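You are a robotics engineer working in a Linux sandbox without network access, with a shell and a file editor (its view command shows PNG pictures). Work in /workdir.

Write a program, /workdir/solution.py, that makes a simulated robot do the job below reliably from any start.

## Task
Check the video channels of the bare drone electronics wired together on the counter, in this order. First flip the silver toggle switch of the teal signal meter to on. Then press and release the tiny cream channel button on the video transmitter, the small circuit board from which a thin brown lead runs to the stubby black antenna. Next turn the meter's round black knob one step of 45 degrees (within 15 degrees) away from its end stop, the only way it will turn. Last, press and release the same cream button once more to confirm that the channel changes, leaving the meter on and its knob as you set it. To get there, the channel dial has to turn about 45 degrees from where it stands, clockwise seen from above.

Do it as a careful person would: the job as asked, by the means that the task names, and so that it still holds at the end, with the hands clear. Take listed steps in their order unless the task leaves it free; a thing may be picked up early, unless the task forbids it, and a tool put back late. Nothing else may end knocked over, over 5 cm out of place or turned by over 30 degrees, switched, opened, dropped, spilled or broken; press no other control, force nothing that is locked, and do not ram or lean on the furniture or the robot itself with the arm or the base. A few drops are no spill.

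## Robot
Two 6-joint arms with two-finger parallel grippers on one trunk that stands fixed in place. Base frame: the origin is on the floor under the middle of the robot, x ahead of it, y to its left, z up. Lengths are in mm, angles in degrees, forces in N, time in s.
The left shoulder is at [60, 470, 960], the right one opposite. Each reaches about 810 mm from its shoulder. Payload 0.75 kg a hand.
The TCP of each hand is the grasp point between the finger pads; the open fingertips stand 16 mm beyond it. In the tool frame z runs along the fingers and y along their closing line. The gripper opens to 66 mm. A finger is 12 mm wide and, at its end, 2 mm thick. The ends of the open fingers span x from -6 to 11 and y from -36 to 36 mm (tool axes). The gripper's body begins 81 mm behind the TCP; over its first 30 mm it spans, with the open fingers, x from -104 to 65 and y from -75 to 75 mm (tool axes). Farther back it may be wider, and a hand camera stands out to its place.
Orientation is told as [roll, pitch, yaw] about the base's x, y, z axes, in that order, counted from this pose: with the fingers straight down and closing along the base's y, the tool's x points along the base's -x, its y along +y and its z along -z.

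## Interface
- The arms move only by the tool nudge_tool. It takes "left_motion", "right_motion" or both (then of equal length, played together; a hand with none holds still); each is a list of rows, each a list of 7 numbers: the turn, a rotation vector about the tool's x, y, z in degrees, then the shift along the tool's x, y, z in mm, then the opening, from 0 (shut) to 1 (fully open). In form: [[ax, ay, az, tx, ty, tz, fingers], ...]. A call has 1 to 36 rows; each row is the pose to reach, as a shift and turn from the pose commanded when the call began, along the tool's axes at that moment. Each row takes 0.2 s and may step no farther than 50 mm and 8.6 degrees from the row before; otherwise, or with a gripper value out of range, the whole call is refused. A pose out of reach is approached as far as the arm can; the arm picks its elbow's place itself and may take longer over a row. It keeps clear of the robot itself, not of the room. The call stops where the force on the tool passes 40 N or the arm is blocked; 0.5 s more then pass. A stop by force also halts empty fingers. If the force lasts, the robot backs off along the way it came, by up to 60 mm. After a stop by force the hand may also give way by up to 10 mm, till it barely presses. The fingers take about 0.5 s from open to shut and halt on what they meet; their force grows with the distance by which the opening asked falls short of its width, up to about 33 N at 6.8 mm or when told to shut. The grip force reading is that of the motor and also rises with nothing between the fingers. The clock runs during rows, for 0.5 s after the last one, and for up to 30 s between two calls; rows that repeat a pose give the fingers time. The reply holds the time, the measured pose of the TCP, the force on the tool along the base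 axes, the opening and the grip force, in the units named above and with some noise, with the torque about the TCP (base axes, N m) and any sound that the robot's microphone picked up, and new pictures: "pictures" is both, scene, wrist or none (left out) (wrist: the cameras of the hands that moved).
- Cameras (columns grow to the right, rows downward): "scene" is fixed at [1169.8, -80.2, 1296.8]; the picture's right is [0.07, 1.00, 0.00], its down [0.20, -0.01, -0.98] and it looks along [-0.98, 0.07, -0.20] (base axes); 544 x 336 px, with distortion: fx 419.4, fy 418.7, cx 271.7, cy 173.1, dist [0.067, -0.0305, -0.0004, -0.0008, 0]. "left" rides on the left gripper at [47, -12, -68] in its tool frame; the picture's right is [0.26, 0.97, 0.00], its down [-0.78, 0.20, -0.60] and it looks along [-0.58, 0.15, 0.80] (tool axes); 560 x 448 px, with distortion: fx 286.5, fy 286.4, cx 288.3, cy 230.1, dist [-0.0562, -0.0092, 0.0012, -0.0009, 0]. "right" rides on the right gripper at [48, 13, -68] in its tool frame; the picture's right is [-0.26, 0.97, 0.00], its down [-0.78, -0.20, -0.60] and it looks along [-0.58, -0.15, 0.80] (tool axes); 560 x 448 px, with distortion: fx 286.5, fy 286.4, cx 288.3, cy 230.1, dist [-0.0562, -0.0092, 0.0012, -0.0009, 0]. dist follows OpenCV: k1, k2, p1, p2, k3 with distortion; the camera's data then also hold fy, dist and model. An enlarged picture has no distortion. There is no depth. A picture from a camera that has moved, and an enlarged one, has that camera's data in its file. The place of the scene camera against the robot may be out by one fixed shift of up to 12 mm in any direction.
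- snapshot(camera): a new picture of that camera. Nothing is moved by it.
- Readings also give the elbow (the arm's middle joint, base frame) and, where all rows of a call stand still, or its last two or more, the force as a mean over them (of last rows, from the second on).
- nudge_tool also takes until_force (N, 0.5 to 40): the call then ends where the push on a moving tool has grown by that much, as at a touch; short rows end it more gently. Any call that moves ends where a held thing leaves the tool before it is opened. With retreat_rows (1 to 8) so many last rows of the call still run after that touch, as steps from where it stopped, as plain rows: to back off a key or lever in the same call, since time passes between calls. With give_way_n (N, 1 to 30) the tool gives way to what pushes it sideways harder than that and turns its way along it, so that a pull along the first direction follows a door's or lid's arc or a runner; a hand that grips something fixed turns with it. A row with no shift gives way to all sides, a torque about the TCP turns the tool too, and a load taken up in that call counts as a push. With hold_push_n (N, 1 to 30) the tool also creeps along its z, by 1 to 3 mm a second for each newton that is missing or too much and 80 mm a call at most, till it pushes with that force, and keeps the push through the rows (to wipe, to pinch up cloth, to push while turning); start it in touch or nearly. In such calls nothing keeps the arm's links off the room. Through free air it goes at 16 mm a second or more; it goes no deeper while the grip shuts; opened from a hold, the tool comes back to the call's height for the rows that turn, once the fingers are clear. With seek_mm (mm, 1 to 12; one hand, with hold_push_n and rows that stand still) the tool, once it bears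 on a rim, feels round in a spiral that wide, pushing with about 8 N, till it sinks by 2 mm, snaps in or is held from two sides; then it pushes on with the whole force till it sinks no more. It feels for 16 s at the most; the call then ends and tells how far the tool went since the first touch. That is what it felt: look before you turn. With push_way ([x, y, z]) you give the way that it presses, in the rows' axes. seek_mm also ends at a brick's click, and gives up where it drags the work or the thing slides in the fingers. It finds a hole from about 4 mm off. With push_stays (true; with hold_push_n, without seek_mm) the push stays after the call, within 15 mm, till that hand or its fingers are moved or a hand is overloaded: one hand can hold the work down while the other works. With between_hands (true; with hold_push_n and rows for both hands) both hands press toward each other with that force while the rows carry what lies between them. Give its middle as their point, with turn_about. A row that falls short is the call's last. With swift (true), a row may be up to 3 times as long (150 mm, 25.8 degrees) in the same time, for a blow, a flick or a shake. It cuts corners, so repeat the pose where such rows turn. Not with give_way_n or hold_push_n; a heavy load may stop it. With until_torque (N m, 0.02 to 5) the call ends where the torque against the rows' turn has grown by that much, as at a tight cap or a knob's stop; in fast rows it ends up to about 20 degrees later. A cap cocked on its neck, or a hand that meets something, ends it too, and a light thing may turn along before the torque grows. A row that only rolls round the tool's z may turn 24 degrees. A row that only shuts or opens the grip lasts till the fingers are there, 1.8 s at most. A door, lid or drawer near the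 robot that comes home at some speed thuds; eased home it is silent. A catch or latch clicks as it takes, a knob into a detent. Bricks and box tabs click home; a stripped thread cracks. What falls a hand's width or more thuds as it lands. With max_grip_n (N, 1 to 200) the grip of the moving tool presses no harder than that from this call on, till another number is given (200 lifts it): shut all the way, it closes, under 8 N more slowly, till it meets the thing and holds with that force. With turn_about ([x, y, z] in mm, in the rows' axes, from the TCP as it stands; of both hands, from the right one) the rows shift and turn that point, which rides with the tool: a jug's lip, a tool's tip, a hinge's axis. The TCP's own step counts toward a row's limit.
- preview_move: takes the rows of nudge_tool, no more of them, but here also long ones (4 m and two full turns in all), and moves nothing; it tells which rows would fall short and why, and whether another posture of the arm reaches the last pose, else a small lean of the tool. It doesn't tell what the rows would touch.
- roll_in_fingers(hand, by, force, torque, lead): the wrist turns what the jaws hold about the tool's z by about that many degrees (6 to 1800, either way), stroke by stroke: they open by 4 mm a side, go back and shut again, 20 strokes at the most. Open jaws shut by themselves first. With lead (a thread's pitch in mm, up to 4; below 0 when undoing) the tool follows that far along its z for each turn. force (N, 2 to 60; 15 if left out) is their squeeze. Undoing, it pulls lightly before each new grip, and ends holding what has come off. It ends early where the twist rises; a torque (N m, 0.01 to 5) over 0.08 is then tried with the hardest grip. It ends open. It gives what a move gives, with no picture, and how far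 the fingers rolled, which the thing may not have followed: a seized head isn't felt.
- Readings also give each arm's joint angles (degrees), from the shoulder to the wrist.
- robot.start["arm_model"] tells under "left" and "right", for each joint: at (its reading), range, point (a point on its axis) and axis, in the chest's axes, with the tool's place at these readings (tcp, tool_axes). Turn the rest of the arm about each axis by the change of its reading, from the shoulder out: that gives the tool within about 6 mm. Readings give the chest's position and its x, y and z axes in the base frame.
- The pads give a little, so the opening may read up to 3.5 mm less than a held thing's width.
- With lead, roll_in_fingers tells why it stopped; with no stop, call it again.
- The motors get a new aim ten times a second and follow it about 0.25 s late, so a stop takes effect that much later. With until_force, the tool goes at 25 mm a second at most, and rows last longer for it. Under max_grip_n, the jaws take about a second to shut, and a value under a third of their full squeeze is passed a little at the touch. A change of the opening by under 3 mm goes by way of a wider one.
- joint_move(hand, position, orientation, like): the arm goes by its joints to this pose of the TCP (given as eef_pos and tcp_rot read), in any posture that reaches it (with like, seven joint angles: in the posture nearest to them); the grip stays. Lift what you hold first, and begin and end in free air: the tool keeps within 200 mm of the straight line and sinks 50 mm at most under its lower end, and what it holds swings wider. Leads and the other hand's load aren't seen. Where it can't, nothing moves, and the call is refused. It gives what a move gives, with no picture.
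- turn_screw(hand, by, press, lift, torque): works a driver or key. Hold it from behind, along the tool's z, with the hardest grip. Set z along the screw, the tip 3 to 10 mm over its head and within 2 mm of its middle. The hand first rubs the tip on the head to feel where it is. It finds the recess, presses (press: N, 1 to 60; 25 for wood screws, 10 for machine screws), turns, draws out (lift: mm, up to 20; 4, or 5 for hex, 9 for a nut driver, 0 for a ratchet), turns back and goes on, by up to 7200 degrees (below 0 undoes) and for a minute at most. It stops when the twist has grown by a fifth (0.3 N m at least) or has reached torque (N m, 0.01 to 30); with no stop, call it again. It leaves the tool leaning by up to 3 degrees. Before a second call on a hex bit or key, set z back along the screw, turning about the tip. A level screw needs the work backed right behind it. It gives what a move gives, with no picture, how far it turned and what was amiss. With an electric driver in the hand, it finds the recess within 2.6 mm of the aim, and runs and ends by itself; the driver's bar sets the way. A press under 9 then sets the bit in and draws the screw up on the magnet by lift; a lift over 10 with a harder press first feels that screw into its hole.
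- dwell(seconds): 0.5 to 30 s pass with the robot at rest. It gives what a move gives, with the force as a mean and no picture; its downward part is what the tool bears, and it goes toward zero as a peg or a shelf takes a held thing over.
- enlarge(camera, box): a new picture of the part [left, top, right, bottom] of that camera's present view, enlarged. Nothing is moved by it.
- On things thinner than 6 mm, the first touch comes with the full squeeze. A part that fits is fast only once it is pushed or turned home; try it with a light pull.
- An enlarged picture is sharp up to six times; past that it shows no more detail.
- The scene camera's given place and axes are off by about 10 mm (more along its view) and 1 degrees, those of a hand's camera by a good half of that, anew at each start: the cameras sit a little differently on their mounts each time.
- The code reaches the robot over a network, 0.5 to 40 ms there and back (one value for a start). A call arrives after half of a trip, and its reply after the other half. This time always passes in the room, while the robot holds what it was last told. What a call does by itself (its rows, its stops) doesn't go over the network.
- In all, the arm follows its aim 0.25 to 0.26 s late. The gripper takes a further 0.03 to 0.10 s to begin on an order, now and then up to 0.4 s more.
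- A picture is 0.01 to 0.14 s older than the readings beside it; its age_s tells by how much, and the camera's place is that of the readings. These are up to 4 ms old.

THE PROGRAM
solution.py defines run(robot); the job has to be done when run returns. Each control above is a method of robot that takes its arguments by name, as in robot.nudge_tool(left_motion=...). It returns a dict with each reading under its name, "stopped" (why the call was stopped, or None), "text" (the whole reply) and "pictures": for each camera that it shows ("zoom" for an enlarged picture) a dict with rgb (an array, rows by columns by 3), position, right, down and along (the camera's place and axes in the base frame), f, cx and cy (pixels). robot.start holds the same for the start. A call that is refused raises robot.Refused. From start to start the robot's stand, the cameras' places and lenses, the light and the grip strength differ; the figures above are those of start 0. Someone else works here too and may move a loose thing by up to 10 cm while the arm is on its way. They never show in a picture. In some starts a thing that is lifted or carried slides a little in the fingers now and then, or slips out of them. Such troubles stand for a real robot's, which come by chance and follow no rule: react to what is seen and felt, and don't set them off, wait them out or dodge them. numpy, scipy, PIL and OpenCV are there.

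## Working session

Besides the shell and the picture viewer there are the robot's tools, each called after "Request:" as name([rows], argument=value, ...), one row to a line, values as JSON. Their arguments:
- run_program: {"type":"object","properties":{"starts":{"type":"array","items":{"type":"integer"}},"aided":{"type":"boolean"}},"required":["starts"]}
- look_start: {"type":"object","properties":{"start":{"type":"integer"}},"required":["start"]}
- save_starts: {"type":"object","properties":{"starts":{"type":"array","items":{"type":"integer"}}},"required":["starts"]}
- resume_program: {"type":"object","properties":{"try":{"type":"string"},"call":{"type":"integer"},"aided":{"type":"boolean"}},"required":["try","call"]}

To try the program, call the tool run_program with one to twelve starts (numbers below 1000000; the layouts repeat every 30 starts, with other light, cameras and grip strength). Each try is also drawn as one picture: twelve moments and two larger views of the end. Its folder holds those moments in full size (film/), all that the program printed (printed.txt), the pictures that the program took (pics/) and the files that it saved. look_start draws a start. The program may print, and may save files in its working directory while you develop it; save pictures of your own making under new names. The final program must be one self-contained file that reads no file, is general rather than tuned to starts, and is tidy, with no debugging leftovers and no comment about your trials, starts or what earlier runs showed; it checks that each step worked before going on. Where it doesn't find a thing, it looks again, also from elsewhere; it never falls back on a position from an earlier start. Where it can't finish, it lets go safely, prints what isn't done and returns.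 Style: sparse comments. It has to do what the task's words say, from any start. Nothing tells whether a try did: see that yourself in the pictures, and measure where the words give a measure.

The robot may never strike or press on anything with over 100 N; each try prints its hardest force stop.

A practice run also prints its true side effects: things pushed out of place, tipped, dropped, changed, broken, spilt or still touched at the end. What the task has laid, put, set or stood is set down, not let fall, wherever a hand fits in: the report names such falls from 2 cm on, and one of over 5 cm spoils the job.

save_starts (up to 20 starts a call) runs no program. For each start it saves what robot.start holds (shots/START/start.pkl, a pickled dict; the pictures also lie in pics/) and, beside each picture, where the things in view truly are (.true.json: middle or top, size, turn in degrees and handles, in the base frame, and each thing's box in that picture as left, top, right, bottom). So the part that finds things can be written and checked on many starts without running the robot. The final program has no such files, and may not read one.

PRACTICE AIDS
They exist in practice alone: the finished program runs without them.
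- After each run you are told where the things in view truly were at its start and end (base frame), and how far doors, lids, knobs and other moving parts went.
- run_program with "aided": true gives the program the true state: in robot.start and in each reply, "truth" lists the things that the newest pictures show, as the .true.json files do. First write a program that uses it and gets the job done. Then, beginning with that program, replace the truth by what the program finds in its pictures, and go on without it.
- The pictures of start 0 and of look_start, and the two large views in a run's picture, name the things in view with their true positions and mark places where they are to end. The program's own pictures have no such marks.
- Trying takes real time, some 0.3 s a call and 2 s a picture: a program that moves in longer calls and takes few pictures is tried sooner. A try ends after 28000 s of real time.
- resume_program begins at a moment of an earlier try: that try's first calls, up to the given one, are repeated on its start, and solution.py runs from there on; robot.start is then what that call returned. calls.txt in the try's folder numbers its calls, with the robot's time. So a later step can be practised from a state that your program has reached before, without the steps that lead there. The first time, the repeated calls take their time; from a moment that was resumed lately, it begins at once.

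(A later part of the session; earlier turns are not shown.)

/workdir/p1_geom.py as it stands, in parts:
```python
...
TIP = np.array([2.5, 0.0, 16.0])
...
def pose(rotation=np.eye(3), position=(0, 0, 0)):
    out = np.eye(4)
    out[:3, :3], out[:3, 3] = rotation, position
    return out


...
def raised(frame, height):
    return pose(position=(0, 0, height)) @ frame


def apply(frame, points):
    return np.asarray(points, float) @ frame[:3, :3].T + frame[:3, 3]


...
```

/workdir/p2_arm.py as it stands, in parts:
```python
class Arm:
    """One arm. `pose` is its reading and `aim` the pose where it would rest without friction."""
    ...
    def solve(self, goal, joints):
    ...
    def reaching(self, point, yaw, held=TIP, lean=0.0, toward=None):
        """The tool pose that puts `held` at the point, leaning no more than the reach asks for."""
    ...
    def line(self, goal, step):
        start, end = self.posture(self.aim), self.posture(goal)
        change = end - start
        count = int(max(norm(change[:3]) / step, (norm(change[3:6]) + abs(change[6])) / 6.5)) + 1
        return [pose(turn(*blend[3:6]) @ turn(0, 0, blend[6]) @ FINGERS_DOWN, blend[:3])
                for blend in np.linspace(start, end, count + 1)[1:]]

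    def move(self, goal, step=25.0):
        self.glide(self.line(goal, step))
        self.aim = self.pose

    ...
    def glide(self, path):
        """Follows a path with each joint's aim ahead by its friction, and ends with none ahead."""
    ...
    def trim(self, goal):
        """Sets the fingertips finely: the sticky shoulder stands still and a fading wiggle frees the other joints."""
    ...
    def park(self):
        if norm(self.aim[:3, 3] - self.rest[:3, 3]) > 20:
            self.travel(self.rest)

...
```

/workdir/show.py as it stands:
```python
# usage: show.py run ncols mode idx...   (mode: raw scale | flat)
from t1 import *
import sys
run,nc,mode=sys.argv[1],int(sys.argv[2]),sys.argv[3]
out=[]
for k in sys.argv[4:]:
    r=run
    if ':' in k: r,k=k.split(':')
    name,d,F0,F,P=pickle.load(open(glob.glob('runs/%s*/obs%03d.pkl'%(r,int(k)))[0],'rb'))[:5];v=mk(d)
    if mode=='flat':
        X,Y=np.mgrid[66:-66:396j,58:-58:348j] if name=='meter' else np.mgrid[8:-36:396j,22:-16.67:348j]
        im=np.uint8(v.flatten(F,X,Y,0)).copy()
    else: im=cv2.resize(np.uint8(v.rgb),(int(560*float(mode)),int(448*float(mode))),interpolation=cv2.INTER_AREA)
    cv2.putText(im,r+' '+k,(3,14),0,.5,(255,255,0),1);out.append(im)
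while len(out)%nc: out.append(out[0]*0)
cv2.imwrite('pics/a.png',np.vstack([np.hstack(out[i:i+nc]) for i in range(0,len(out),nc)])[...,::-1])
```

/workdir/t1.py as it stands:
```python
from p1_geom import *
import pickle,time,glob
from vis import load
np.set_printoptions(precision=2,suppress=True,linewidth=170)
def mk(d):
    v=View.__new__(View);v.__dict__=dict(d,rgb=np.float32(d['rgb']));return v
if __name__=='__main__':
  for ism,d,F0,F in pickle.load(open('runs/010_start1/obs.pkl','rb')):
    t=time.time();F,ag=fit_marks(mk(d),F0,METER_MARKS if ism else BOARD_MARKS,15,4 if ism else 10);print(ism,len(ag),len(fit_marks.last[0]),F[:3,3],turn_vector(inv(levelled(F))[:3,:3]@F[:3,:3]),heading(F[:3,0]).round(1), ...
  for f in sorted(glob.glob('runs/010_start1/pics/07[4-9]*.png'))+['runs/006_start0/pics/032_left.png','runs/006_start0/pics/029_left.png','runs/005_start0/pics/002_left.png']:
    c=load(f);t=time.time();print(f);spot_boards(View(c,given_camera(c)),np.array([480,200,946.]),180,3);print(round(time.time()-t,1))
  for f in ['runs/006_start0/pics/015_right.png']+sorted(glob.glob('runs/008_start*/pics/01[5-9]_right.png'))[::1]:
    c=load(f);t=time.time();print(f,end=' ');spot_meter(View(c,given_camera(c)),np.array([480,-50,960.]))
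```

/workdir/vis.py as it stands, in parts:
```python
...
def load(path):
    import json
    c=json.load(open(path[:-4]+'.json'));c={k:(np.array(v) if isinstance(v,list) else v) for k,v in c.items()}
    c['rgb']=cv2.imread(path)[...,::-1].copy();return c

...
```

Request:
run_program(starts=[0,8], aided=true)

```text
start 0: the program crashed; ended at 34 s after 16 calls; force stops 0; side effects: none; picture: runs/015_start0/film.png
truly, at the start (base frame, mm): meter power switch middle [443.0, -42.0, 987.0], turned to -18.0 degrees (shut -18.0, open 18.0); channel dial middle [446.0, -88.0, 985.0], turned to -0.0 degrees (shut 0.0, open 180.0); battery pack middle [461.0, 455.0, 949.0], turned -87.0 degrees; black battery lead middle [462.0, 406.0, 949.0]; balance lead middle [464.0, 407.0, 946.0]; red battery lead middle [468.0, 406.0, 949.0]; balance plug middle [459.0, 385.0, 942.0], turned -134.0 degrees; third drone motor bell middle [400.0, 308.0, 950.0], turned to -0.0 degrees (shut 0.0, open 360.0); battery plug middle [468.0, 377.0, 943.0], turned 78.0 degrees; drone power socket middle [469.0, 371.0, 943.0], turned 78.0 degrees; motor leads middle [432.0, 304.0, 946.0]; red power lead middle [477.0, 337.0, 942.0]; fourth drone motor middle [413.0, 267.0, 947.0], turned 9.0 degrees; motor leads middle [436.0, 281.0, 945.0]; fourth drone motor bell middle [411.0, 258.0, 947.0], turned to 0.2 degrees (shut 0.0, open 360.0); flight stack case lid middle [546.0, 375.0, 974.0], turned to -0.0 degrees (shut 0.0, open 170.0)
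truly, at the end (base frame, mm): meter power switch middle [443.0, -42.0, 987.0], turned to -18.0 degrees (shut -18.0, open 18.0); channel dial middle [446.0, -88.0, 985.0], turned to -0.0 degrees (shut 0.0, open 180.0); video signal meter middle [470.0, -70.0, 992.0], turned -90.0 degrees; stubby antenna middle [549.0, 54.0, 947.0], turned -75.0 degrees; antenna socket middle [538.0, 76.0, 947.0], turned -75.0 degrees; antenna lead plug middle [518.0, 119.0, 945.0], turned 109.0 degrees; receiver aerial middle [487.0, 137.0, 946.0], turned -75.0 degrees; video transmitter board middle [505.0, 144.0, 943.0], turned 108.0 degrees; radio receiver middle [485.0, 174.0, 942.0], turned -88.0 degrees; transmitter control wire middle [497.0, 188.0, 944.0]; transmitter video wire middle [503.0, 189.0, 945.0]; transmitter power wire middle [502.0, 190.0, 943.0]; battery pack middle [461.0, 455.0, 949.0], turned -87.0 degrees; black battery lead middle [462.0, 406.0, 949.0]; balance lead middle [464.0, 407.0, 946.0]; red battery lead middle [468.0, 406.0, 949.0]
truly, parts that move: meter power switch turns from -18 (shut) to 18 (open) degrees: -18 at the start, -18 to -18 on the way, -18 at the end; channel dial turns from 0 (shut) to 180 (open) degrees: -0 at the start, -0 to -0 on the way, -0 at the end; third drone motor bell turns from 0 (shut) to 360 (open) degrees: -0 at the start, -0 to -0 on the way, -0 at the end; fourth drone motor bell turns from 0 (shut) to 360 (open) degrees: 0.2 at the start, 0.2 to 0.2 on the way, 0.2 at the end; flight stack case lid turns from 0 (shut) to 170 (open) degrees: -0 at the start, -0 to -0 on the way, -0 at the end; throttle stick turns from -26 (shut) to 26 (open) degrees: -26 at the start, -26 to -26 on the way, -26 at the end
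mount [ 34.48  10.57 -62.55] [-0.1  -0.46 -0.09] 0.19696133436052862 148
see 1 meter right t 16.5 n 15 [466.2  -71.12 971.57] [0.13 0.87] -0.1 tip [-14.26 -19.25 138.54]
   place [ 11.83   6.64 -63.61] [ 6.84 -5.68  0.04]
   place [ 0.19  1.05 -1.64] [ 0.04 -0.44 -0.13]
see 2 meter right t 23.0 n 6 [468.45 -72.74 971.53] [-0.11  0.96] -0.3 tip [-42.6   29.37  43.87]
   place [  5.48   3.03 -26.16] [-0.15  0.49 -0.07]
   place [-1.63 -2.25  5.41] [-0.45  0.68  0.26]
   place [0.8  1.28 1.72] [ 0.16 -0.2  -0.19]
   place [-0.04 -0.86 -0.09] [-0.25  0.29  0.09]
see 3 meter right t 33.8 n 0 [467.41 -74.02 970.34] [-0.17  4.46] -3.4 tip [-43.96  27.24  15.66]
Traceback (most recent call last):
  File "solution.py", line 604, in run
    M.servo(H,(2,2,1.8));print(H)
    ~~~~~~~^^^^^^^^^^^^^
  File "solution.py", line 571, in servo
    self.track(8)
    ~~~~~~~~~~^^^
  File "solution.py", line 551, in track
    raise Lost(f"the {self.name} is not where it was")
<run_path>.Lost: the meter is not where it was

start 8: the program crashed; ended at 46 s after 20 calls; force stops 0; side effects: none; picture: runs/015_start8/film.png
truly, at the start (base frame, mm): channel dial middle [496.0, -38.0, 985.0], turned to -0.0 degrees (shut 0.0, open 180.0); third drone motor bell middle [450.0, 358.0, 950.0], turned to -0.0 degrees (shut 0.0, open 360.0); black battery lead middle [512.0, 456.0, 949.0]; battery pack middle [511.0, 505.0, 949.0], turned -87.0 degrees; red battery lead middle [518.0, 456.0, 949.0]; balance plug middle [509.0, 435.0, 942.0], turned -134.0 degrees; battery plug middle [518.0, 427.0, 943.0], turned 78.0 degrees; drone power socket middle [519.0, 421.0, 943.0], turned 78.0 degrees; motor leads middle [486.0, 331.0, 945.0]; black power lead middle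 [515.0, 386.0, 942.0]; speed controller board middle [524.0, 357.0, 946.0], turned -86.0 degrees; flight stack case lid middle [596.0, 425.0, 974.0], turned to -0.0 degrees (shut 0.0, open 170.0); flight stack case middle [604.0, 432.0, 973.0], turned -51.0 degrees; flight controller board middle [541.0, 280.0, 944.0], turned -84.0 degrees; first drone motor bell middle [594.0, 366.0, 947.0], turned to -0.0 degrees (shut 0.0, open 360.0); second drone motor bell middle [593.0, 318.0, 947.0], turned to 0.0 degrees (shut 0.0, open 360.0)
truly, at the end (base frame, mm): meter power switch middle [501.0, 9.0, 987.0], turned to 17.9 degrees (shut -18.0, open 18.0); channel dial middle [496.0, -37.0, 985.0], turned to 0.0 degrees (shut 0.0, open 180.0); video signal meter middle [520.0, -19.0, 992.0], turned -91.0 degrees; stubby antenna middle [599.0, 104.0, 947.0], turned -75.0 degrees; antenna socket middle [588.0, 126.0, 947.0], turned -75.0 degrees; video transmitter board middle [555.0, 194.0, 943.0], turned 108.0 degrees; radio receiver middle [535.0, 224.0, 942.0], turned -88.0 degrees; third drone motor bell middle [450.0, 358.0, 950.0], turned to -0.0 degrees (shut 0.0, open 360.0); throttle stick middle [740.0, -142.0, 995.0], turned to -26.0 degrees (shut -26.0, open 26.0); flight controller board middle [541.0, 280.0, 944.0], turned -84.0 degrees; throttle stick gimbal middle [751.0, -142.0, 981.0], turned to -0.0 degrees (shut -26.0, open 26.0); black battery lead middle [512.0, 456.0, 949.0]; battery pack middle [511.0, 505.0, 949.0], turned -87.0 degrees; red battery lead middle [518.0, 456.0, 949.0]; balance plug middle [509.0, 435.0, 942.0], turned -134.0 degrees; bind button middle [736.0, -187.0, 982.0], slid to -0.0 (shut 0.0, open 2.0)
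truly, parts that move: channel dial turns from 0 (shut) to 180 (open) degrees: -0 at the start, -0 to -0 on the way, 0 at the end; third drone motor bell turns from 0 (shut) to 360 (open) degrees: -0 at the start, -0 to -0 on the way, -0 at the end; flight stack case lid turns from 0 (shut) to 170 (open) degrees: -0 at the start, -0 to -0 on the way, -0 at the end; first drone motor bell turns from 0 (shut) to 360 (open) degrees: -0 at the start, -0 to -0 on the way, -0 at the end; second drone motor bell turns from 0 (shut) to 360 (open) degrees: 0 at the start, 0 to 0 on the way, 0 at the end; throttle stick turns from -26 (shut) to 26 (open) degrees: -26 at the start, -26 to -26 on the way, -26 at the end; throttle stick gimbal turns from -26 (shut) to 26 (open) degrees: -0 at the start, -0 to -0 on the way, -0 at the end; meter power switch turns from -18 (shut) to 18 (open) degrees: -18 at the start, -18 to 17.9 on the way, 17.9 at the end
mount [ 48.57  14.24 -69.  ] [-0.06 -0.07 -0.29] 0.19560746440524238 146
see 1 meter right t 16.8 n 15 [521.42 -22.5  969.71] [-1.48 -0.69] 0.7 tip [-26.39 -22.69 124.36]
   place [ 21.56  24.94 -58.05] [ 5.84 -5.65 -0.03]
   place [ 2.53 -1.55 -2.43] [0.01 0.27 0.1 ]
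see 2 meter right t 23.5 n 6 [521.78 -21.41 973.36] [-2.65  0.19] 0.8 tip [-46.18  29.87  40.83]
   place [  9.62   4.46 -21.8 ] [0.24 1.33 0.24]
   place [-4.06 -2.9  10.01] [-0.79  0.39  0.24]
   place [-0.81  0.33 -0.88] [ 0.05 -0.01 -0.22]
see 3 meter right t 28.3 n 6 [521.7  -21.22 970.58] [-0.07 -0.71] 0.7 tip [-41.5   28.84  19.71]
   place [ 1.47  1.42 -1.93] [-2.54  0.89 -0.18]
   place [ 1.66  1.15 -2.56] [-1.9   1.7  -0.09]
   place [ 0.17 -0.38  0.11] [-1.81  1.8  -0.06]
see 4 meter right t 40.3 n 7 [521.53 -21.09 971.57] [-1.41 -0.48] 0.9 tip [-42.2   28.13  16.32]
[[ -0.07   0.93   0.36 -47.52]
 [  0.93  -0.07   0.37  20.03]
 [  0.37   0.36  -0.86  29.78]
 [  0.     0.     0.     1.  ]]
   !! 46.0 ['heard: click']
see 5 meter right t 46.0 n 4 [521.83 -20.47 971.46] [-1.31 -0.65] 0.1 tip [-24.17  28.13  16.22]
Traceback (most recent call last):
  File "solution.py", line 606, in run
    R.glide([pose(position=way*k/20)@R.aim for k in range(1,21)]);M.track(8)
                                                                  ~~~~~~~^^^
  File "solution.py", line 551, in track
    raise Lost(f"the {self.name} is not where it was")
<run_path>.Lost: the meter is not where it was
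```

```bash
cd /workdir && python3 show.py 015_start0 3 0.9 2 3 015_start8:1 015_start8:2 015_start8:4 015_start8:5
```

```text
(no output)
```

View /workdir/pics/a.png

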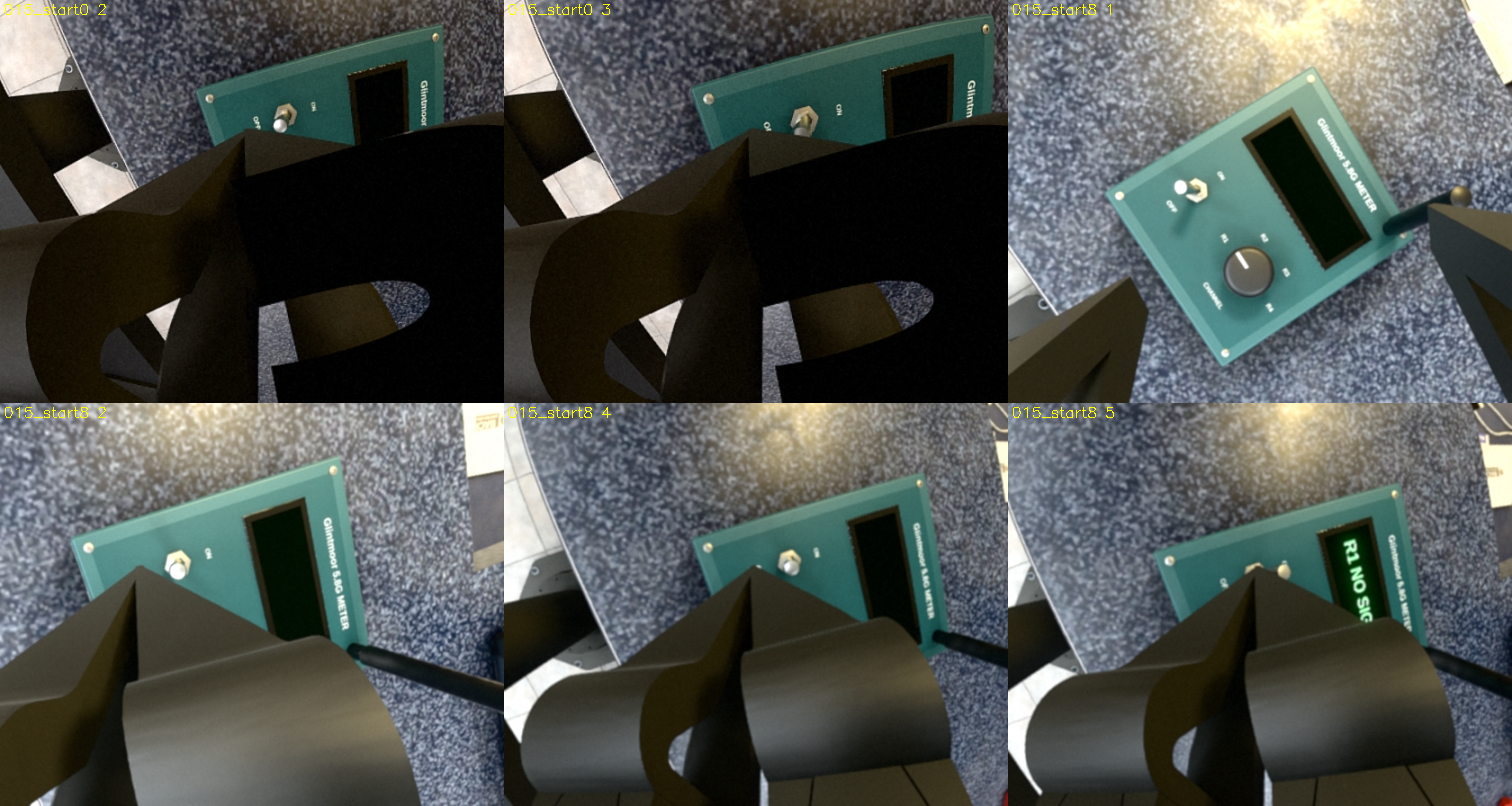

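```bash
cd /workdir && ls runs/013_start0/film; python3 - <<'EOF'
import pickle
s=pickle.load(open('shots/0/start.pkl','rb'));print(s['arm_model']['left'])
EOF
```

```text
00_0s.png
01_17s.png
02_30s.png
03_45s.png
04_56s.png
05_68s.png
06_90s.png
07_107s.png
08_125s.png
09_142s.png
10_163s.png
11_182s.png
{'at': [-0.13, -19.17, 0.0, 90.85, 0.01, 108.9, -0.22], 'range': [[-175.0, 175.0], [-104.0, 70.0], [0.0, 0.0], [2.0, 178.0], [-175.0, 175.0], [-105.0, 126.0], [-175.0, 175.0]], 'point': [[60.0, 470.0, -48.0], [60.0, 470.0, 0.0], [60.0, 470.0, 0.0], [17.7, 469.9, 302.9], [207.6, 470.3, 365.8], [302.5, 470.6, 397.2], [301.4, 470.5, 292.5]], 'axis': [[0.0, 0.0, -1.0], [-0.0023, 1.0, 0.0], [0.0, 0.0, 0.0], [-0.0023, 1.0, 0.0], [-0.9493, -0.0022, -0.3144], [-0.0022, 1.0, -0.0002], [0.0101, 0.0002, 1.0]], 'slides': [False, False, False, False, False, False, False], 'tcp': [300.6, 470.5, 197.5], 'tool_axes': [[-1.0, 0.0008, 0.0093], [0.0008, 1.0, -0.0003], [-0.0093, -0.0002, -1.0]]}
```

View /workdir/runs/013_start0/film.png

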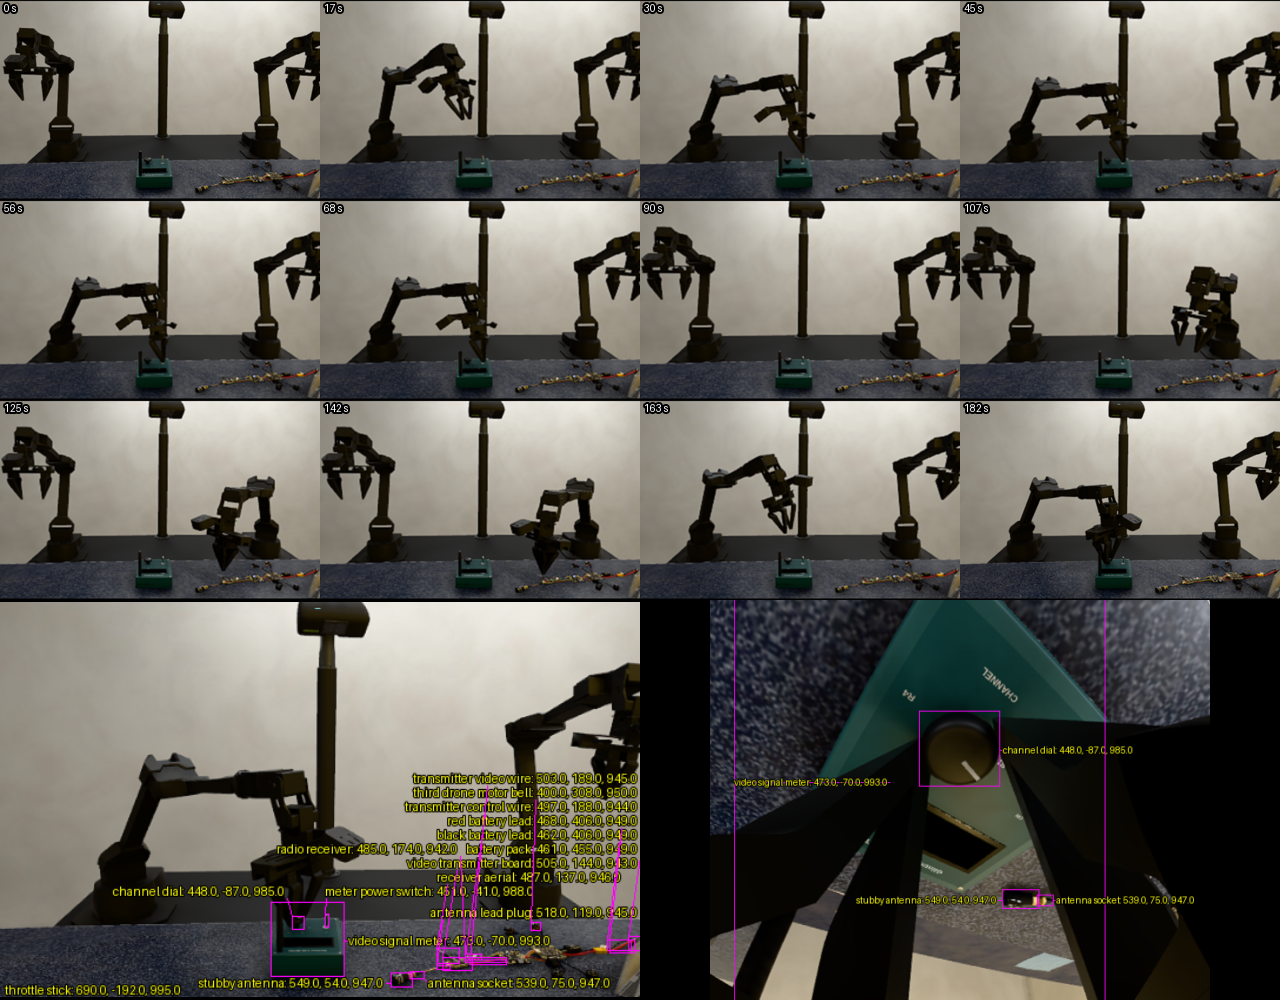

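```bash
cd /workdir && cat > exp.py <<'EOF'
def run(robot):
    A=Arm(robot,'right');out=open('log.txt','w')
    for P in ((430,-42,1100),(480,8,1080)):
        G=A.reaching(np.array(P,float),-90);A.opening=1
        A.move(G)
        for rep in range(3):
            for name,way,n in (('down',(0,0,-25),5 if rep else 14),('trim',0,0),('push',(18,0,-8),20 if rep else 8),('up',(-18,0,33),6)):
                if name=='trim':
                    g=raised(G,-25);A.trim(g)
                else:
                    g=G if name=='up' else pose(position=way)@A.aim
                    A.glide(A.line(g,norm(way)/n))
                q=A.solve(g,A.joints)
                print('%5s'%name,apply(A.pose,TIP)-apply(g,TIP),A.solve(A.pose,A.joints)-q,file=out);A.aim=A.pose
    A.park()
EOF
cat p1_geom.py p2_arm.py p3_things.py exp.py > solution.py; python3 -c "import solution"
```

```text
(no output)
```

Request:
run_program(starts=[0,8,5], aided=true)

```text
start 0: the program ran to its end; ended at 116 s after 28 calls; force stops 0; side effects: none; picture: runs/016_start0/film.png
truly, at the start (base frame, mm): meter power switch middle [443.0, -42.0, 987.0], turned to -18.0 degrees (shut -18.0, open 18.0); channel dial middle [446.0, -88.0, 985.0], turned to -0.0 degrees (shut 0.0, open 180.0); battery pack middle [461.0, 455.0, 949.0], turned -87.0 degrees; black battery lead middle [462.0, 406.0, 949.0]; balance lead middle [464.0, 407.0, 946.0]; red battery lead middle [468.0, 406.0, 949.0]; balance plug middle [459.0, 385.0, 942.0], turned -134.0 degrees; third drone motor bell middle [400.0, 308.0, 950.0], turned to -0.0 degrees (shut 0.0, open 360.0); battery plug middle [468.0, 377.0, 943.0], turned 78.0 degrees; drone power socket middle [469.0, 371.0, 943.0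], turned 78.0 degrees; motor leads middle [432.0, 304.0, 946.0]; red power lead middle [477.0, 337.0, 942.0]; fourth drone motor middle [413.0, 267.0, 947.0], turned 9.0 degrees; motor leads middle [436.0, 281.0, 945.0]; fourth drone motor bell middle [411.0, 258.0, 947.0], turned to 0.2 degrees (shut 0.0, open 360.0); flight stack case lid middle [546.0, 375.0, 974.0], turned to -0.0 degrees (shut 0.0, open 170.0)
truly, at the end (base frame, mm): meter power switch middle [443.0, -42.0, 987.0], turned to -18.0 degrees (shut -18.0, open 18.0); channel dial middle [446.0, -88.0, 985.0], turned to -0.0 degrees (shut 0.0, open 180.0); battery pack middle [461.0, 455.0, 949.0], turned -87.0 degrees; black battery lead middle [462.0, 406.0, 949.0]; balance lead middle [464.0, 407.0, 946.0]; red battery lead middle [468.0, 406.0, 949.0]; balance plug middle [459.0, 385.0, 942.0], turned -134.0 degrees; third drone motor bell middle [400.0, 308.0, 950.0], turned to -0.0 degrees (shut 0.0, open 360.0); battery plug middle [468.0, 377.0, 943.0], turned 78.0 degrees; drone power socket middle [469.0, 371.0, 943.0], turned 78.0 degrees; motor leads middle [432.0, 304.0, 946.0]; red power lead middle [477.0, 337.0, 942.0]; fourth drone motor middle [413.0, 267.0, 947.0], turned 9.0 degrees; motor leads middle [436.0, 281.0, 945.0]; fourth drone motor bell middle [411.0, 258.0, 947.0], turned to 0.2 degrees (shut 0.0, open 360.0); flight stack case lid middle [546.0, 375.0, 974.0], turned to -0.0 degrees (shut 0.0, open 170.0)
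truly, parts that move: meter power switch turns from -18 (shut) to 18 (open) degrees: -18 at the start, -18 to -18 on the way, -18 at the end; channel dial turns from 0 (shut) to 180 (open) degrees: -0 at the start, -0 to -0 on the way, -0 at the end; third drone motor bell turns from 0 (shut) to 360 (open) degrees: -0 at the start, -0 to -0 on the way, -0 at the end; fourth drone motor bell turns from 0 (shut) to 360 (open) degrees: 0.2 at the start, 0.2 to 0.2 on the way, 0.2 at the end; flight stack case lid turns from 0 (shut) to 170 (open) degrees: -0 at the start, -0 to -0 on the way, -0 at the end

start 8: the program ran to its end; ended at 116 s after 28 calls; force stops 0; side effects: none; picture: runs/016_start8/film.png
truly, at the start (base frame, mm): channel dial middle [496.0, -38.0, 985.0], turned to -0.0 degrees (shut 0.0, open 180.0); third drone motor bell middle [450.0, 358.0, 950.0], turned to -0.0 degrees (shut 0.0, open 360.0); black battery lead middle [512.0, 456.0, 949.0]; battery pack middle [511.0, 505.0, 949.0], turned -87.0 degrees; red battery lead middle [518.0, 456.0, 949.0]; balance plug middle [509.0, 435.0, 942.0], turned -134.0 degrees; battery plug middle [518.0, 427.0, 943.0], turned 78.0 degrees; drone power socket middle [519.0, 421.0, 943.0], turned 78.0 degrees; motor leads middle [486.0, 331.0, 945.0]; black power lead middle [515.0, 386.0, 942.0]; speed controller board middle [524.0, 357.0, 946.0], turned -86.0 degrees; flight stack case lid middle [596.0, 425.0, 974.0], turned to -0.0 degrees (shut 0.0, open 170.0); flight stack case middle [604.0, 432.0, 973.0], turned -51.0 degrees; flight controller board middle [541.0, 280.0, 944.0], turned -84.0 degrees; first drone motor bell middle [594.0, 366.0, 947.0],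 turned to -0.0 degrees (shut 0.0, open 360.0); second drone motor bell middle [593.0, 318.0, 947.0], turned to 0.0 degrees (shut 0.0, open 360.0)
truly, at the end (base frame, mm): channel dial middle [496.0, -38.0, 985.0], turned to -0.0 degrees (shut 0.0, open 180.0); third drone motor bell middle [450.0, 358.0, 950.0], turned to -0.0 degrees (shut 0.0, open 360.0); black battery lead middle [512.0, 456.0, 949.0]; battery pack middle [511.0, 505.0, 949.0], turned -87.0 degrees; red battery lead middle [518.0, 456.0, 949.0]; balance plug middle [509.0, 435.0, 942.0], turned -134.0 degrees; battery plug middle [518.0, 427.0, 943.0], turned 78.0 degrees; drone power socket middle [519.0, 421.0, 943.0], turned 78.0 degrees; motor leads middle [486.0, 331.0, 945.0]; black power lead middle [515.0, 386.0, 942.0]; speed controller board middle [524.0, 357.0, 946.0], turned -86.0 degrees; flight stack case lid middle [596.0, 425.0, 974.0], turned to -0.0 degrees (shut 0.0, open 170.0); flight stack case middle [604.0, 432.0, 973.0], turned -51.0 degrees; flight controller board middle [541.0, 280.0, 944.0], turned -84.0 degrees; first drone motor bell middle [594.0, 366.0, 947.0], turned to -0.0 degrees (shut 0.0, open 360.0); second drone motor bell middle [593.0, 318.0, 947.0], turned to 0.0 degrees (shut 0.0, open 360.0)
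truly, parts that move: channel dial turns from 0 (shut) to 180 (open) degrees: -0 at the start, -0 to -0 on the way, -0 at the end; third drone motor bell turns from 0 (shut) to 360 (open) degrees: -0 at the start, -0 to -0 on the way, -0 at the end; flight stack case lid turns from 0 (shut) to 170 (open) degrees: -0 at the start, -0 to -0 on the way, -0 at the end; first drone motor bell turns from 0 (shut) to 360 (open) degrees: -0 at the start, -0 to -0 on the way, -0 at the end; second drone motor bell turns from 0 (shut) to 360 (open) degrees: 0 at the start, 0 to 0 on the way, 0 at the end; throttle stick turns from -26 (shut) to 26 (open) degrees: -26 at the start, -26 to -26 on the way, -26 at the end; throttle stick gimbal turns from -26 (shut) to 26 (open) degrees: -0 at the start, -0 to -0 on the way, -0 at the end

start 5: the program ran to its end; ended at 117 s after 28 calls; force stops 0; side effects: none; picture: runs/016_start5/film.png
truly, at the start (base frame, mm): channel dial middle [396.0, -38.0, 985.0], turned to -0.0 degrees (shut 0.0, open 180.0); black battery lead middle [412.0, 456.0, 949.0]; battery pack middle [411.0, 505.0, 949.0], turned -87.0 degrees; red battery lead middle [418.0, 456.0, 949.0]; balance lead middle [414.0, 457.0, 946.0]; third drone motor bell middle [350.0, 358.0, 950.0], turned to -0.0 degrees (shut 0.0, open 360.0); balance plug middle [409.0, 435.0, 942.0], turned -134.0 degrees; third drone motor middle [356.0, 361.0, 947.0], turned 35.0 degrees; battery plug middle [418.0, 427.0, 943.0], turned 78.0 degrees; drone power socket middle [419.0, 421.0, 943.0], turned 78.0 degrees; black power lead middle [415.0, 386.0, 942.0]; red power lead middle [427.0, 387.0, 942.0]; motor leads middle [386.0, 331.0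, 945.0]; fourth drone motor middle [363.0, 317.0, 947.0], turned 9.0 degrees; flight stack case lid middle [496.0, 425.0, 974.0], turned to -0.0 degrees (shut 0.0, open 170.0); fourth drone motor bell middle [361.0, 308.0, 947.0], turned to 0.2 degrees (shut 0.0, open 360.0)
truly, at the end (base frame, mm): channel dial middle [396.0, -38.0, 985.0], turned to -0.0 degrees (shut 0.0, open 180.0); black battery lead middle [412.0, 456.0, 949.0]; battery pack middle [411.0, 505.0, 949.0], turned -87.0 degrees; red battery lead middle [418.0, 456.0, 949.0]; balance lead middle [414.0, 457.0, 946.0]; third drone motor bell middle [350.0, 358.0, 950.0], turned to -0.0 degrees (shut 0.0, open 360.0); balance plug middle [409.0, 435.0, 942.0], turned -134.0 degrees; third drone motor middle [356.0, 361.0, 947.0], turned 35.0 degrees; battery plug middle [418.0, 427.0, 943.0], turned 78.0 degrees; drone power socket middle [419.0, 421.0, 943.0], turned 78.0 degrees; black power lead middle [415.0, 386.0, 942.0]; red power lead middle [427.0, 387.0, 942.0]; motor leads middle [386.0, 331.0, 945.0]; fourth drone motor middle [363.0, 317.0, 947.0], turned 9.0 degrees; fourth drone motor bell middle [361.0, 308.0, 947.0], turned to 0.2 degrees (shut 0.0, open 360.0); flight stack case lid middle [496.0, 425.0, 974.0], turned to -0.0 degrees (shut 0.0, open 170.0)
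truly, parts that move: channel dial turns from 0 (shut) to 180 (open) degrees: -0 at the start, -0 to -0 on the way, -0 at the end; third drone motor bell turns from 0 (shut) to 360 (open) degrees: -0 at the start, -0 to -0 on the way, -0 at the end; flight stack case lid turns from 0 (shut) to 170 (open) degrees: -0 at the start, -0 to -0 on the way, -0 at the end; fourth drone motor bell turns from 0 (shut) to 360 (open) degrees: 0.2 at the start, 0.2 to 0.2 on the way, 0.2 at the end; throttle stick gimbal turns from -26 (shut) to 26 (open) degrees: -0 at the start, -0 to -0 on the way, -0 at the end
```

```bash
cd /workdir && for d in runs/016*; do echo $d; cat $d/log.txt; done
```

```text
runs/016_start0
 down [ 0.89  1.29 -5.09] [ 0.    0.8  -0.5   0.05  0.32  0.06]
 trim [-1.49  0.38  0.55] [ 0.13  1.68 -3.37  0.03  3.42 -0.04]
 push [-0.43  0.47  4.31] [-0.03 -0.48  0.18  0.25 -0.39  0.13]
   up [ 2.12 -0.17 -6.81] [-0.14  0.59  0.16 -0.08 -0.05 -0.31]
 down [-0.99 -0.81  2.4 ] [ 0.04 -0.21 -0.12 -0.06  0.34  0.15]
 trim [-0.53  0.85  1.67] [ 0.1   0.4  -1.03 -0.01  0.85  0.06]
 push [-0.25 -0.03  2.05] [-0.   -0.31  0.22  0.05 -0.26  0.08]
   up [ 0.94 -0.66 -5.3 ] [-0.07  0.28  0.39 -0.13 -0.04 -0.02]
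 down [-0.9   0.12  2.01] [ 0.06 -0.1  -0.21  0.04  0.24  0.08]
 trim [0.48 0.82 2.01] [-0.04  0.31 -0.87  0.15  0.5  -0.32]
 push [-0.82  0.59  2.57] [ 0.1  -0.4   0.32 -0.   -0.4   0.21]
   up [ 1.79 -0.47 -8.22] [-0.17  0.39  0.75  0.01 -0.37 -0.34]
 down [ 1.91  0.82 -5.46] [-0.    0.58 -0.04 -0.27 -0.27 -0.05]
 trim [-1.04 -0.13 -0.72] [ 0.02  0.08 -0.15  0.14  0.42 -0.03]
 push [-1.77 -0.48  5.74] [ 0.12 -0.43 -0.28 -0.12  0.5   0.13]
   up [ 2.99  0.5  -6.96] [-0.17  0.9  -0.43  0.    0.09 -0.17]
 down [ 0.42  0.12 -0.07] [-0.02 -0.02  0.11 -0.   -0.22  0.03]
 trim [-0.68 -0.03  1.88] [ 0.05  0.77 -2.05 -0.02  2.17  0.13]
 push [-2.08 -0.44  5.76] [ 0.09 -0.54 -0.05  0.05  0.33  0.19]
   up [ 1.04  0.39 -3.36] [-0.04  0.1   0.47 -0.04 -0.56 -0.23]
 down [ 0.38  0.58 -3.43] [ 0.01  0.21  0.25  0.02 -0.32 -0.05]
 trim [-0.33 -0.55  3.37] [-0.05  0.34 -1.4   0.11  1.48 -0.11]
 push [-0.68  0.58  3.38] [ 0.03 -0.26 -0.02  0.16 -0.11  0.06]
   up [ 2.02 -1.02 -5.76] [-0.15  0.39  0.2  -0.15 -0.04  0.06]
runs/016_start5
 down [ 0.11  0.71 -6.97] [ 0.02  0.36  0.61  0.06 -0.42  0.2 ]
 trim [ 0.05 -0.6   1.97] [-0.06  1.69 -3.63  0.05  3.52 -0.11]
 push [-0.48 -1.16  4.45] [ 0.04 -0.51  0.1  -0.22 -0.01  0.22]
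   up [ 0.63  1.81 -6.57] [ 0.08  0.43  0.47 -0.02 -0.48 -0.12]
 down [-0.33 -0.1   1.14] [-0.13 -0.24  0.24  0.39 -0.22 -0.09]
 trim [-0.01 -0.8   3.15] [ 0.02  0.32 -1.22 -0.19  1.19 -0.04]
 push [-0.23 -0.09 -0.07] [ 0.07 -0.3   0.58 -0.16 -0.48  0.21]
   up [ 0.98  0.12 -1.74] [-0.04  0.4  -0.41 -0.06  0.29 -0.01]
 down [ 0.05  1.48 -3.53] [ 0.07  0.32  0.1   0.06 -0.22  0.02]
 trim [-0.97 -0.53  0.68] [-0.05  0.6  -1.36  0.23  1.58 -0.03]
 push [-0.3  -1.53  7.07] [-0.05 -0.44 -0.5  -0.08  0.46  0.07]
   up [ 1.46  2.21 -6.06] [ 0.07  0.66  0.   -0.09 -0.31 -0.12]
 down [  1.21   0.76 -11.87] [-0.02  0.75  0.64 -0.06 -0.53  0.25]
 trim [-0.34 -0.59  0.17] [ 0.02 -0.28  0.5  -0.1  -0.33 -0.11]
 push [ 0.18 -0.09  7.63] [-0.05 -0.32 -0.62  0.1   0.28  0.01]
   up [ 1.5  -0.83 -6.88] [-0.09  0.33  0.49 -0.21 -0.21 -0.19]
 down [-0.23  1.02  0.3 ] [ 0.04  0.18 -0.37  0.13  0.18  0.01]
 trim [-1.06  0.31 -0.18] [ 0.09  0.49 -1.09 -0.01  1.29  0.24]
 push [ 0.19 -0.33  6.1 ] [-0.01 -0.3  -0.42 -0.07  0.19  0.01]
   up [-0.02  0.17 -7.79] [ 0.08  0.26  0.76 -0.23 -0.34  0.16]
 down [-0.28  1.21 -0.23] [ 0.02  0.38 -0.68  0.25  0.5  -0.11]
 trim [ 0.73 -0.28 -1.08] [-0.13  0.67 -1.23  0.22  1.24 -0.13]
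 push [-0.82 -1.16  6.78] [ 0.03 -0.54 -0.19 -0.15  0.33  0.12]
   up [ 0.48  0.03 -2.09] [ 0.09  0.13  0.11 -0.4  -0.09  0.09]
runs/016_start8
 down [ 1.28  1.85 -5.96] [-0.07  0.79 -0.26  0.25 -0.05 -0.08]
 trim [-0.94  0.03  3.49] [ 0.06  1.61 -3.74  0.03  3.59 -0.06]
 push [ 1.32 -0.59 -0.89] [-0.15 -0.02  0.22  0.05 -0.28  0.06]
   up [-0.74 -0.12 -2.07] [ 0.11  0.14  0.05 -0.17  0.24 -0.09]
 down [-0.08  1.27 -0.65] [ 0.06 -0.08  0.34  0.09 -0.55  0.12]
 trim [-0.3  -0.94  3.59] [-0.03  0.04 -0.79 -0.01  0.82  0.05]
 push [-0.   -1.17  2.22] [-0.15 -0.19 -0.1   0.18  0.21  0.07]
   up [ 0.23  0.76 -8.69] [ 0.09  0.07  1.44 -0.15 -0.94 -0.15]
 down [0.88 0.73 1.04] [ 0.05  0.02 -0.14 -0.18 -0.22 -0.07]
 trim [-0.89 -0.43  3.17] [-0.06  0.22 -1.06  0.27  1.11 -0.12]
 push [-2.55 -0.95  3.74] [ 0.15 -0.77  0.62 -0.08 -0.13  0.22]
   up [2.76 0.39 0.12] [-0.15  0.45 -0.71 -0.1   0.07 -0.4 ]
 down [-0.88  2.41 -7.72] [ 0.25  0.64  0.14 -0.15 -0.18  0.25]
 trim [-0.21 -0.51 -1.52] [-0.08  0.62 -1.14  0.22  1.41 -0.06]
 push [-1.56 -0.16  7.81] [ 0.23 -0.63 -0.14 -0.47  0.17  0.35]
   up [ 2.35  0.31 -9.17] [-0.19  0.64  0.42  0.16 -0.44 -0.34]
 down [-0.19  0.15  2.75] [-0.02 -0.1  -0.26  0.15  0.16  0.12]
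 trim [-1.41  0.38  0.27] [ 0.13  0.65 -1.55 -0.04  1.78 -0.29]
 push [ 0.16 -0.77  6.44] [-0.16 -0.53 -0.03  0.34 -0.1   0.04]
   up [ 1.37 -1.36 -7.12] [-0.13  0.38  0.36 -0.15  0.07 -0.22]
 down [ 0.71  1.81 -0.18] [ 0.08  0.45 -0.7  -0.06  0.18  0.21]
 trim [-1.4   0.11 -0.98] [ 0.17  0.8  -1.67 -0.22  2.03  0.18]
 push [0.44 0.53 7.68] [ 0.02 -0.39 -0.39 -0.07 -0.15  0.09]
   up [ 0.28 -0.19 -6.66] [-0.02  0.16  0.77 -0.02 -0.38  0.08]
```

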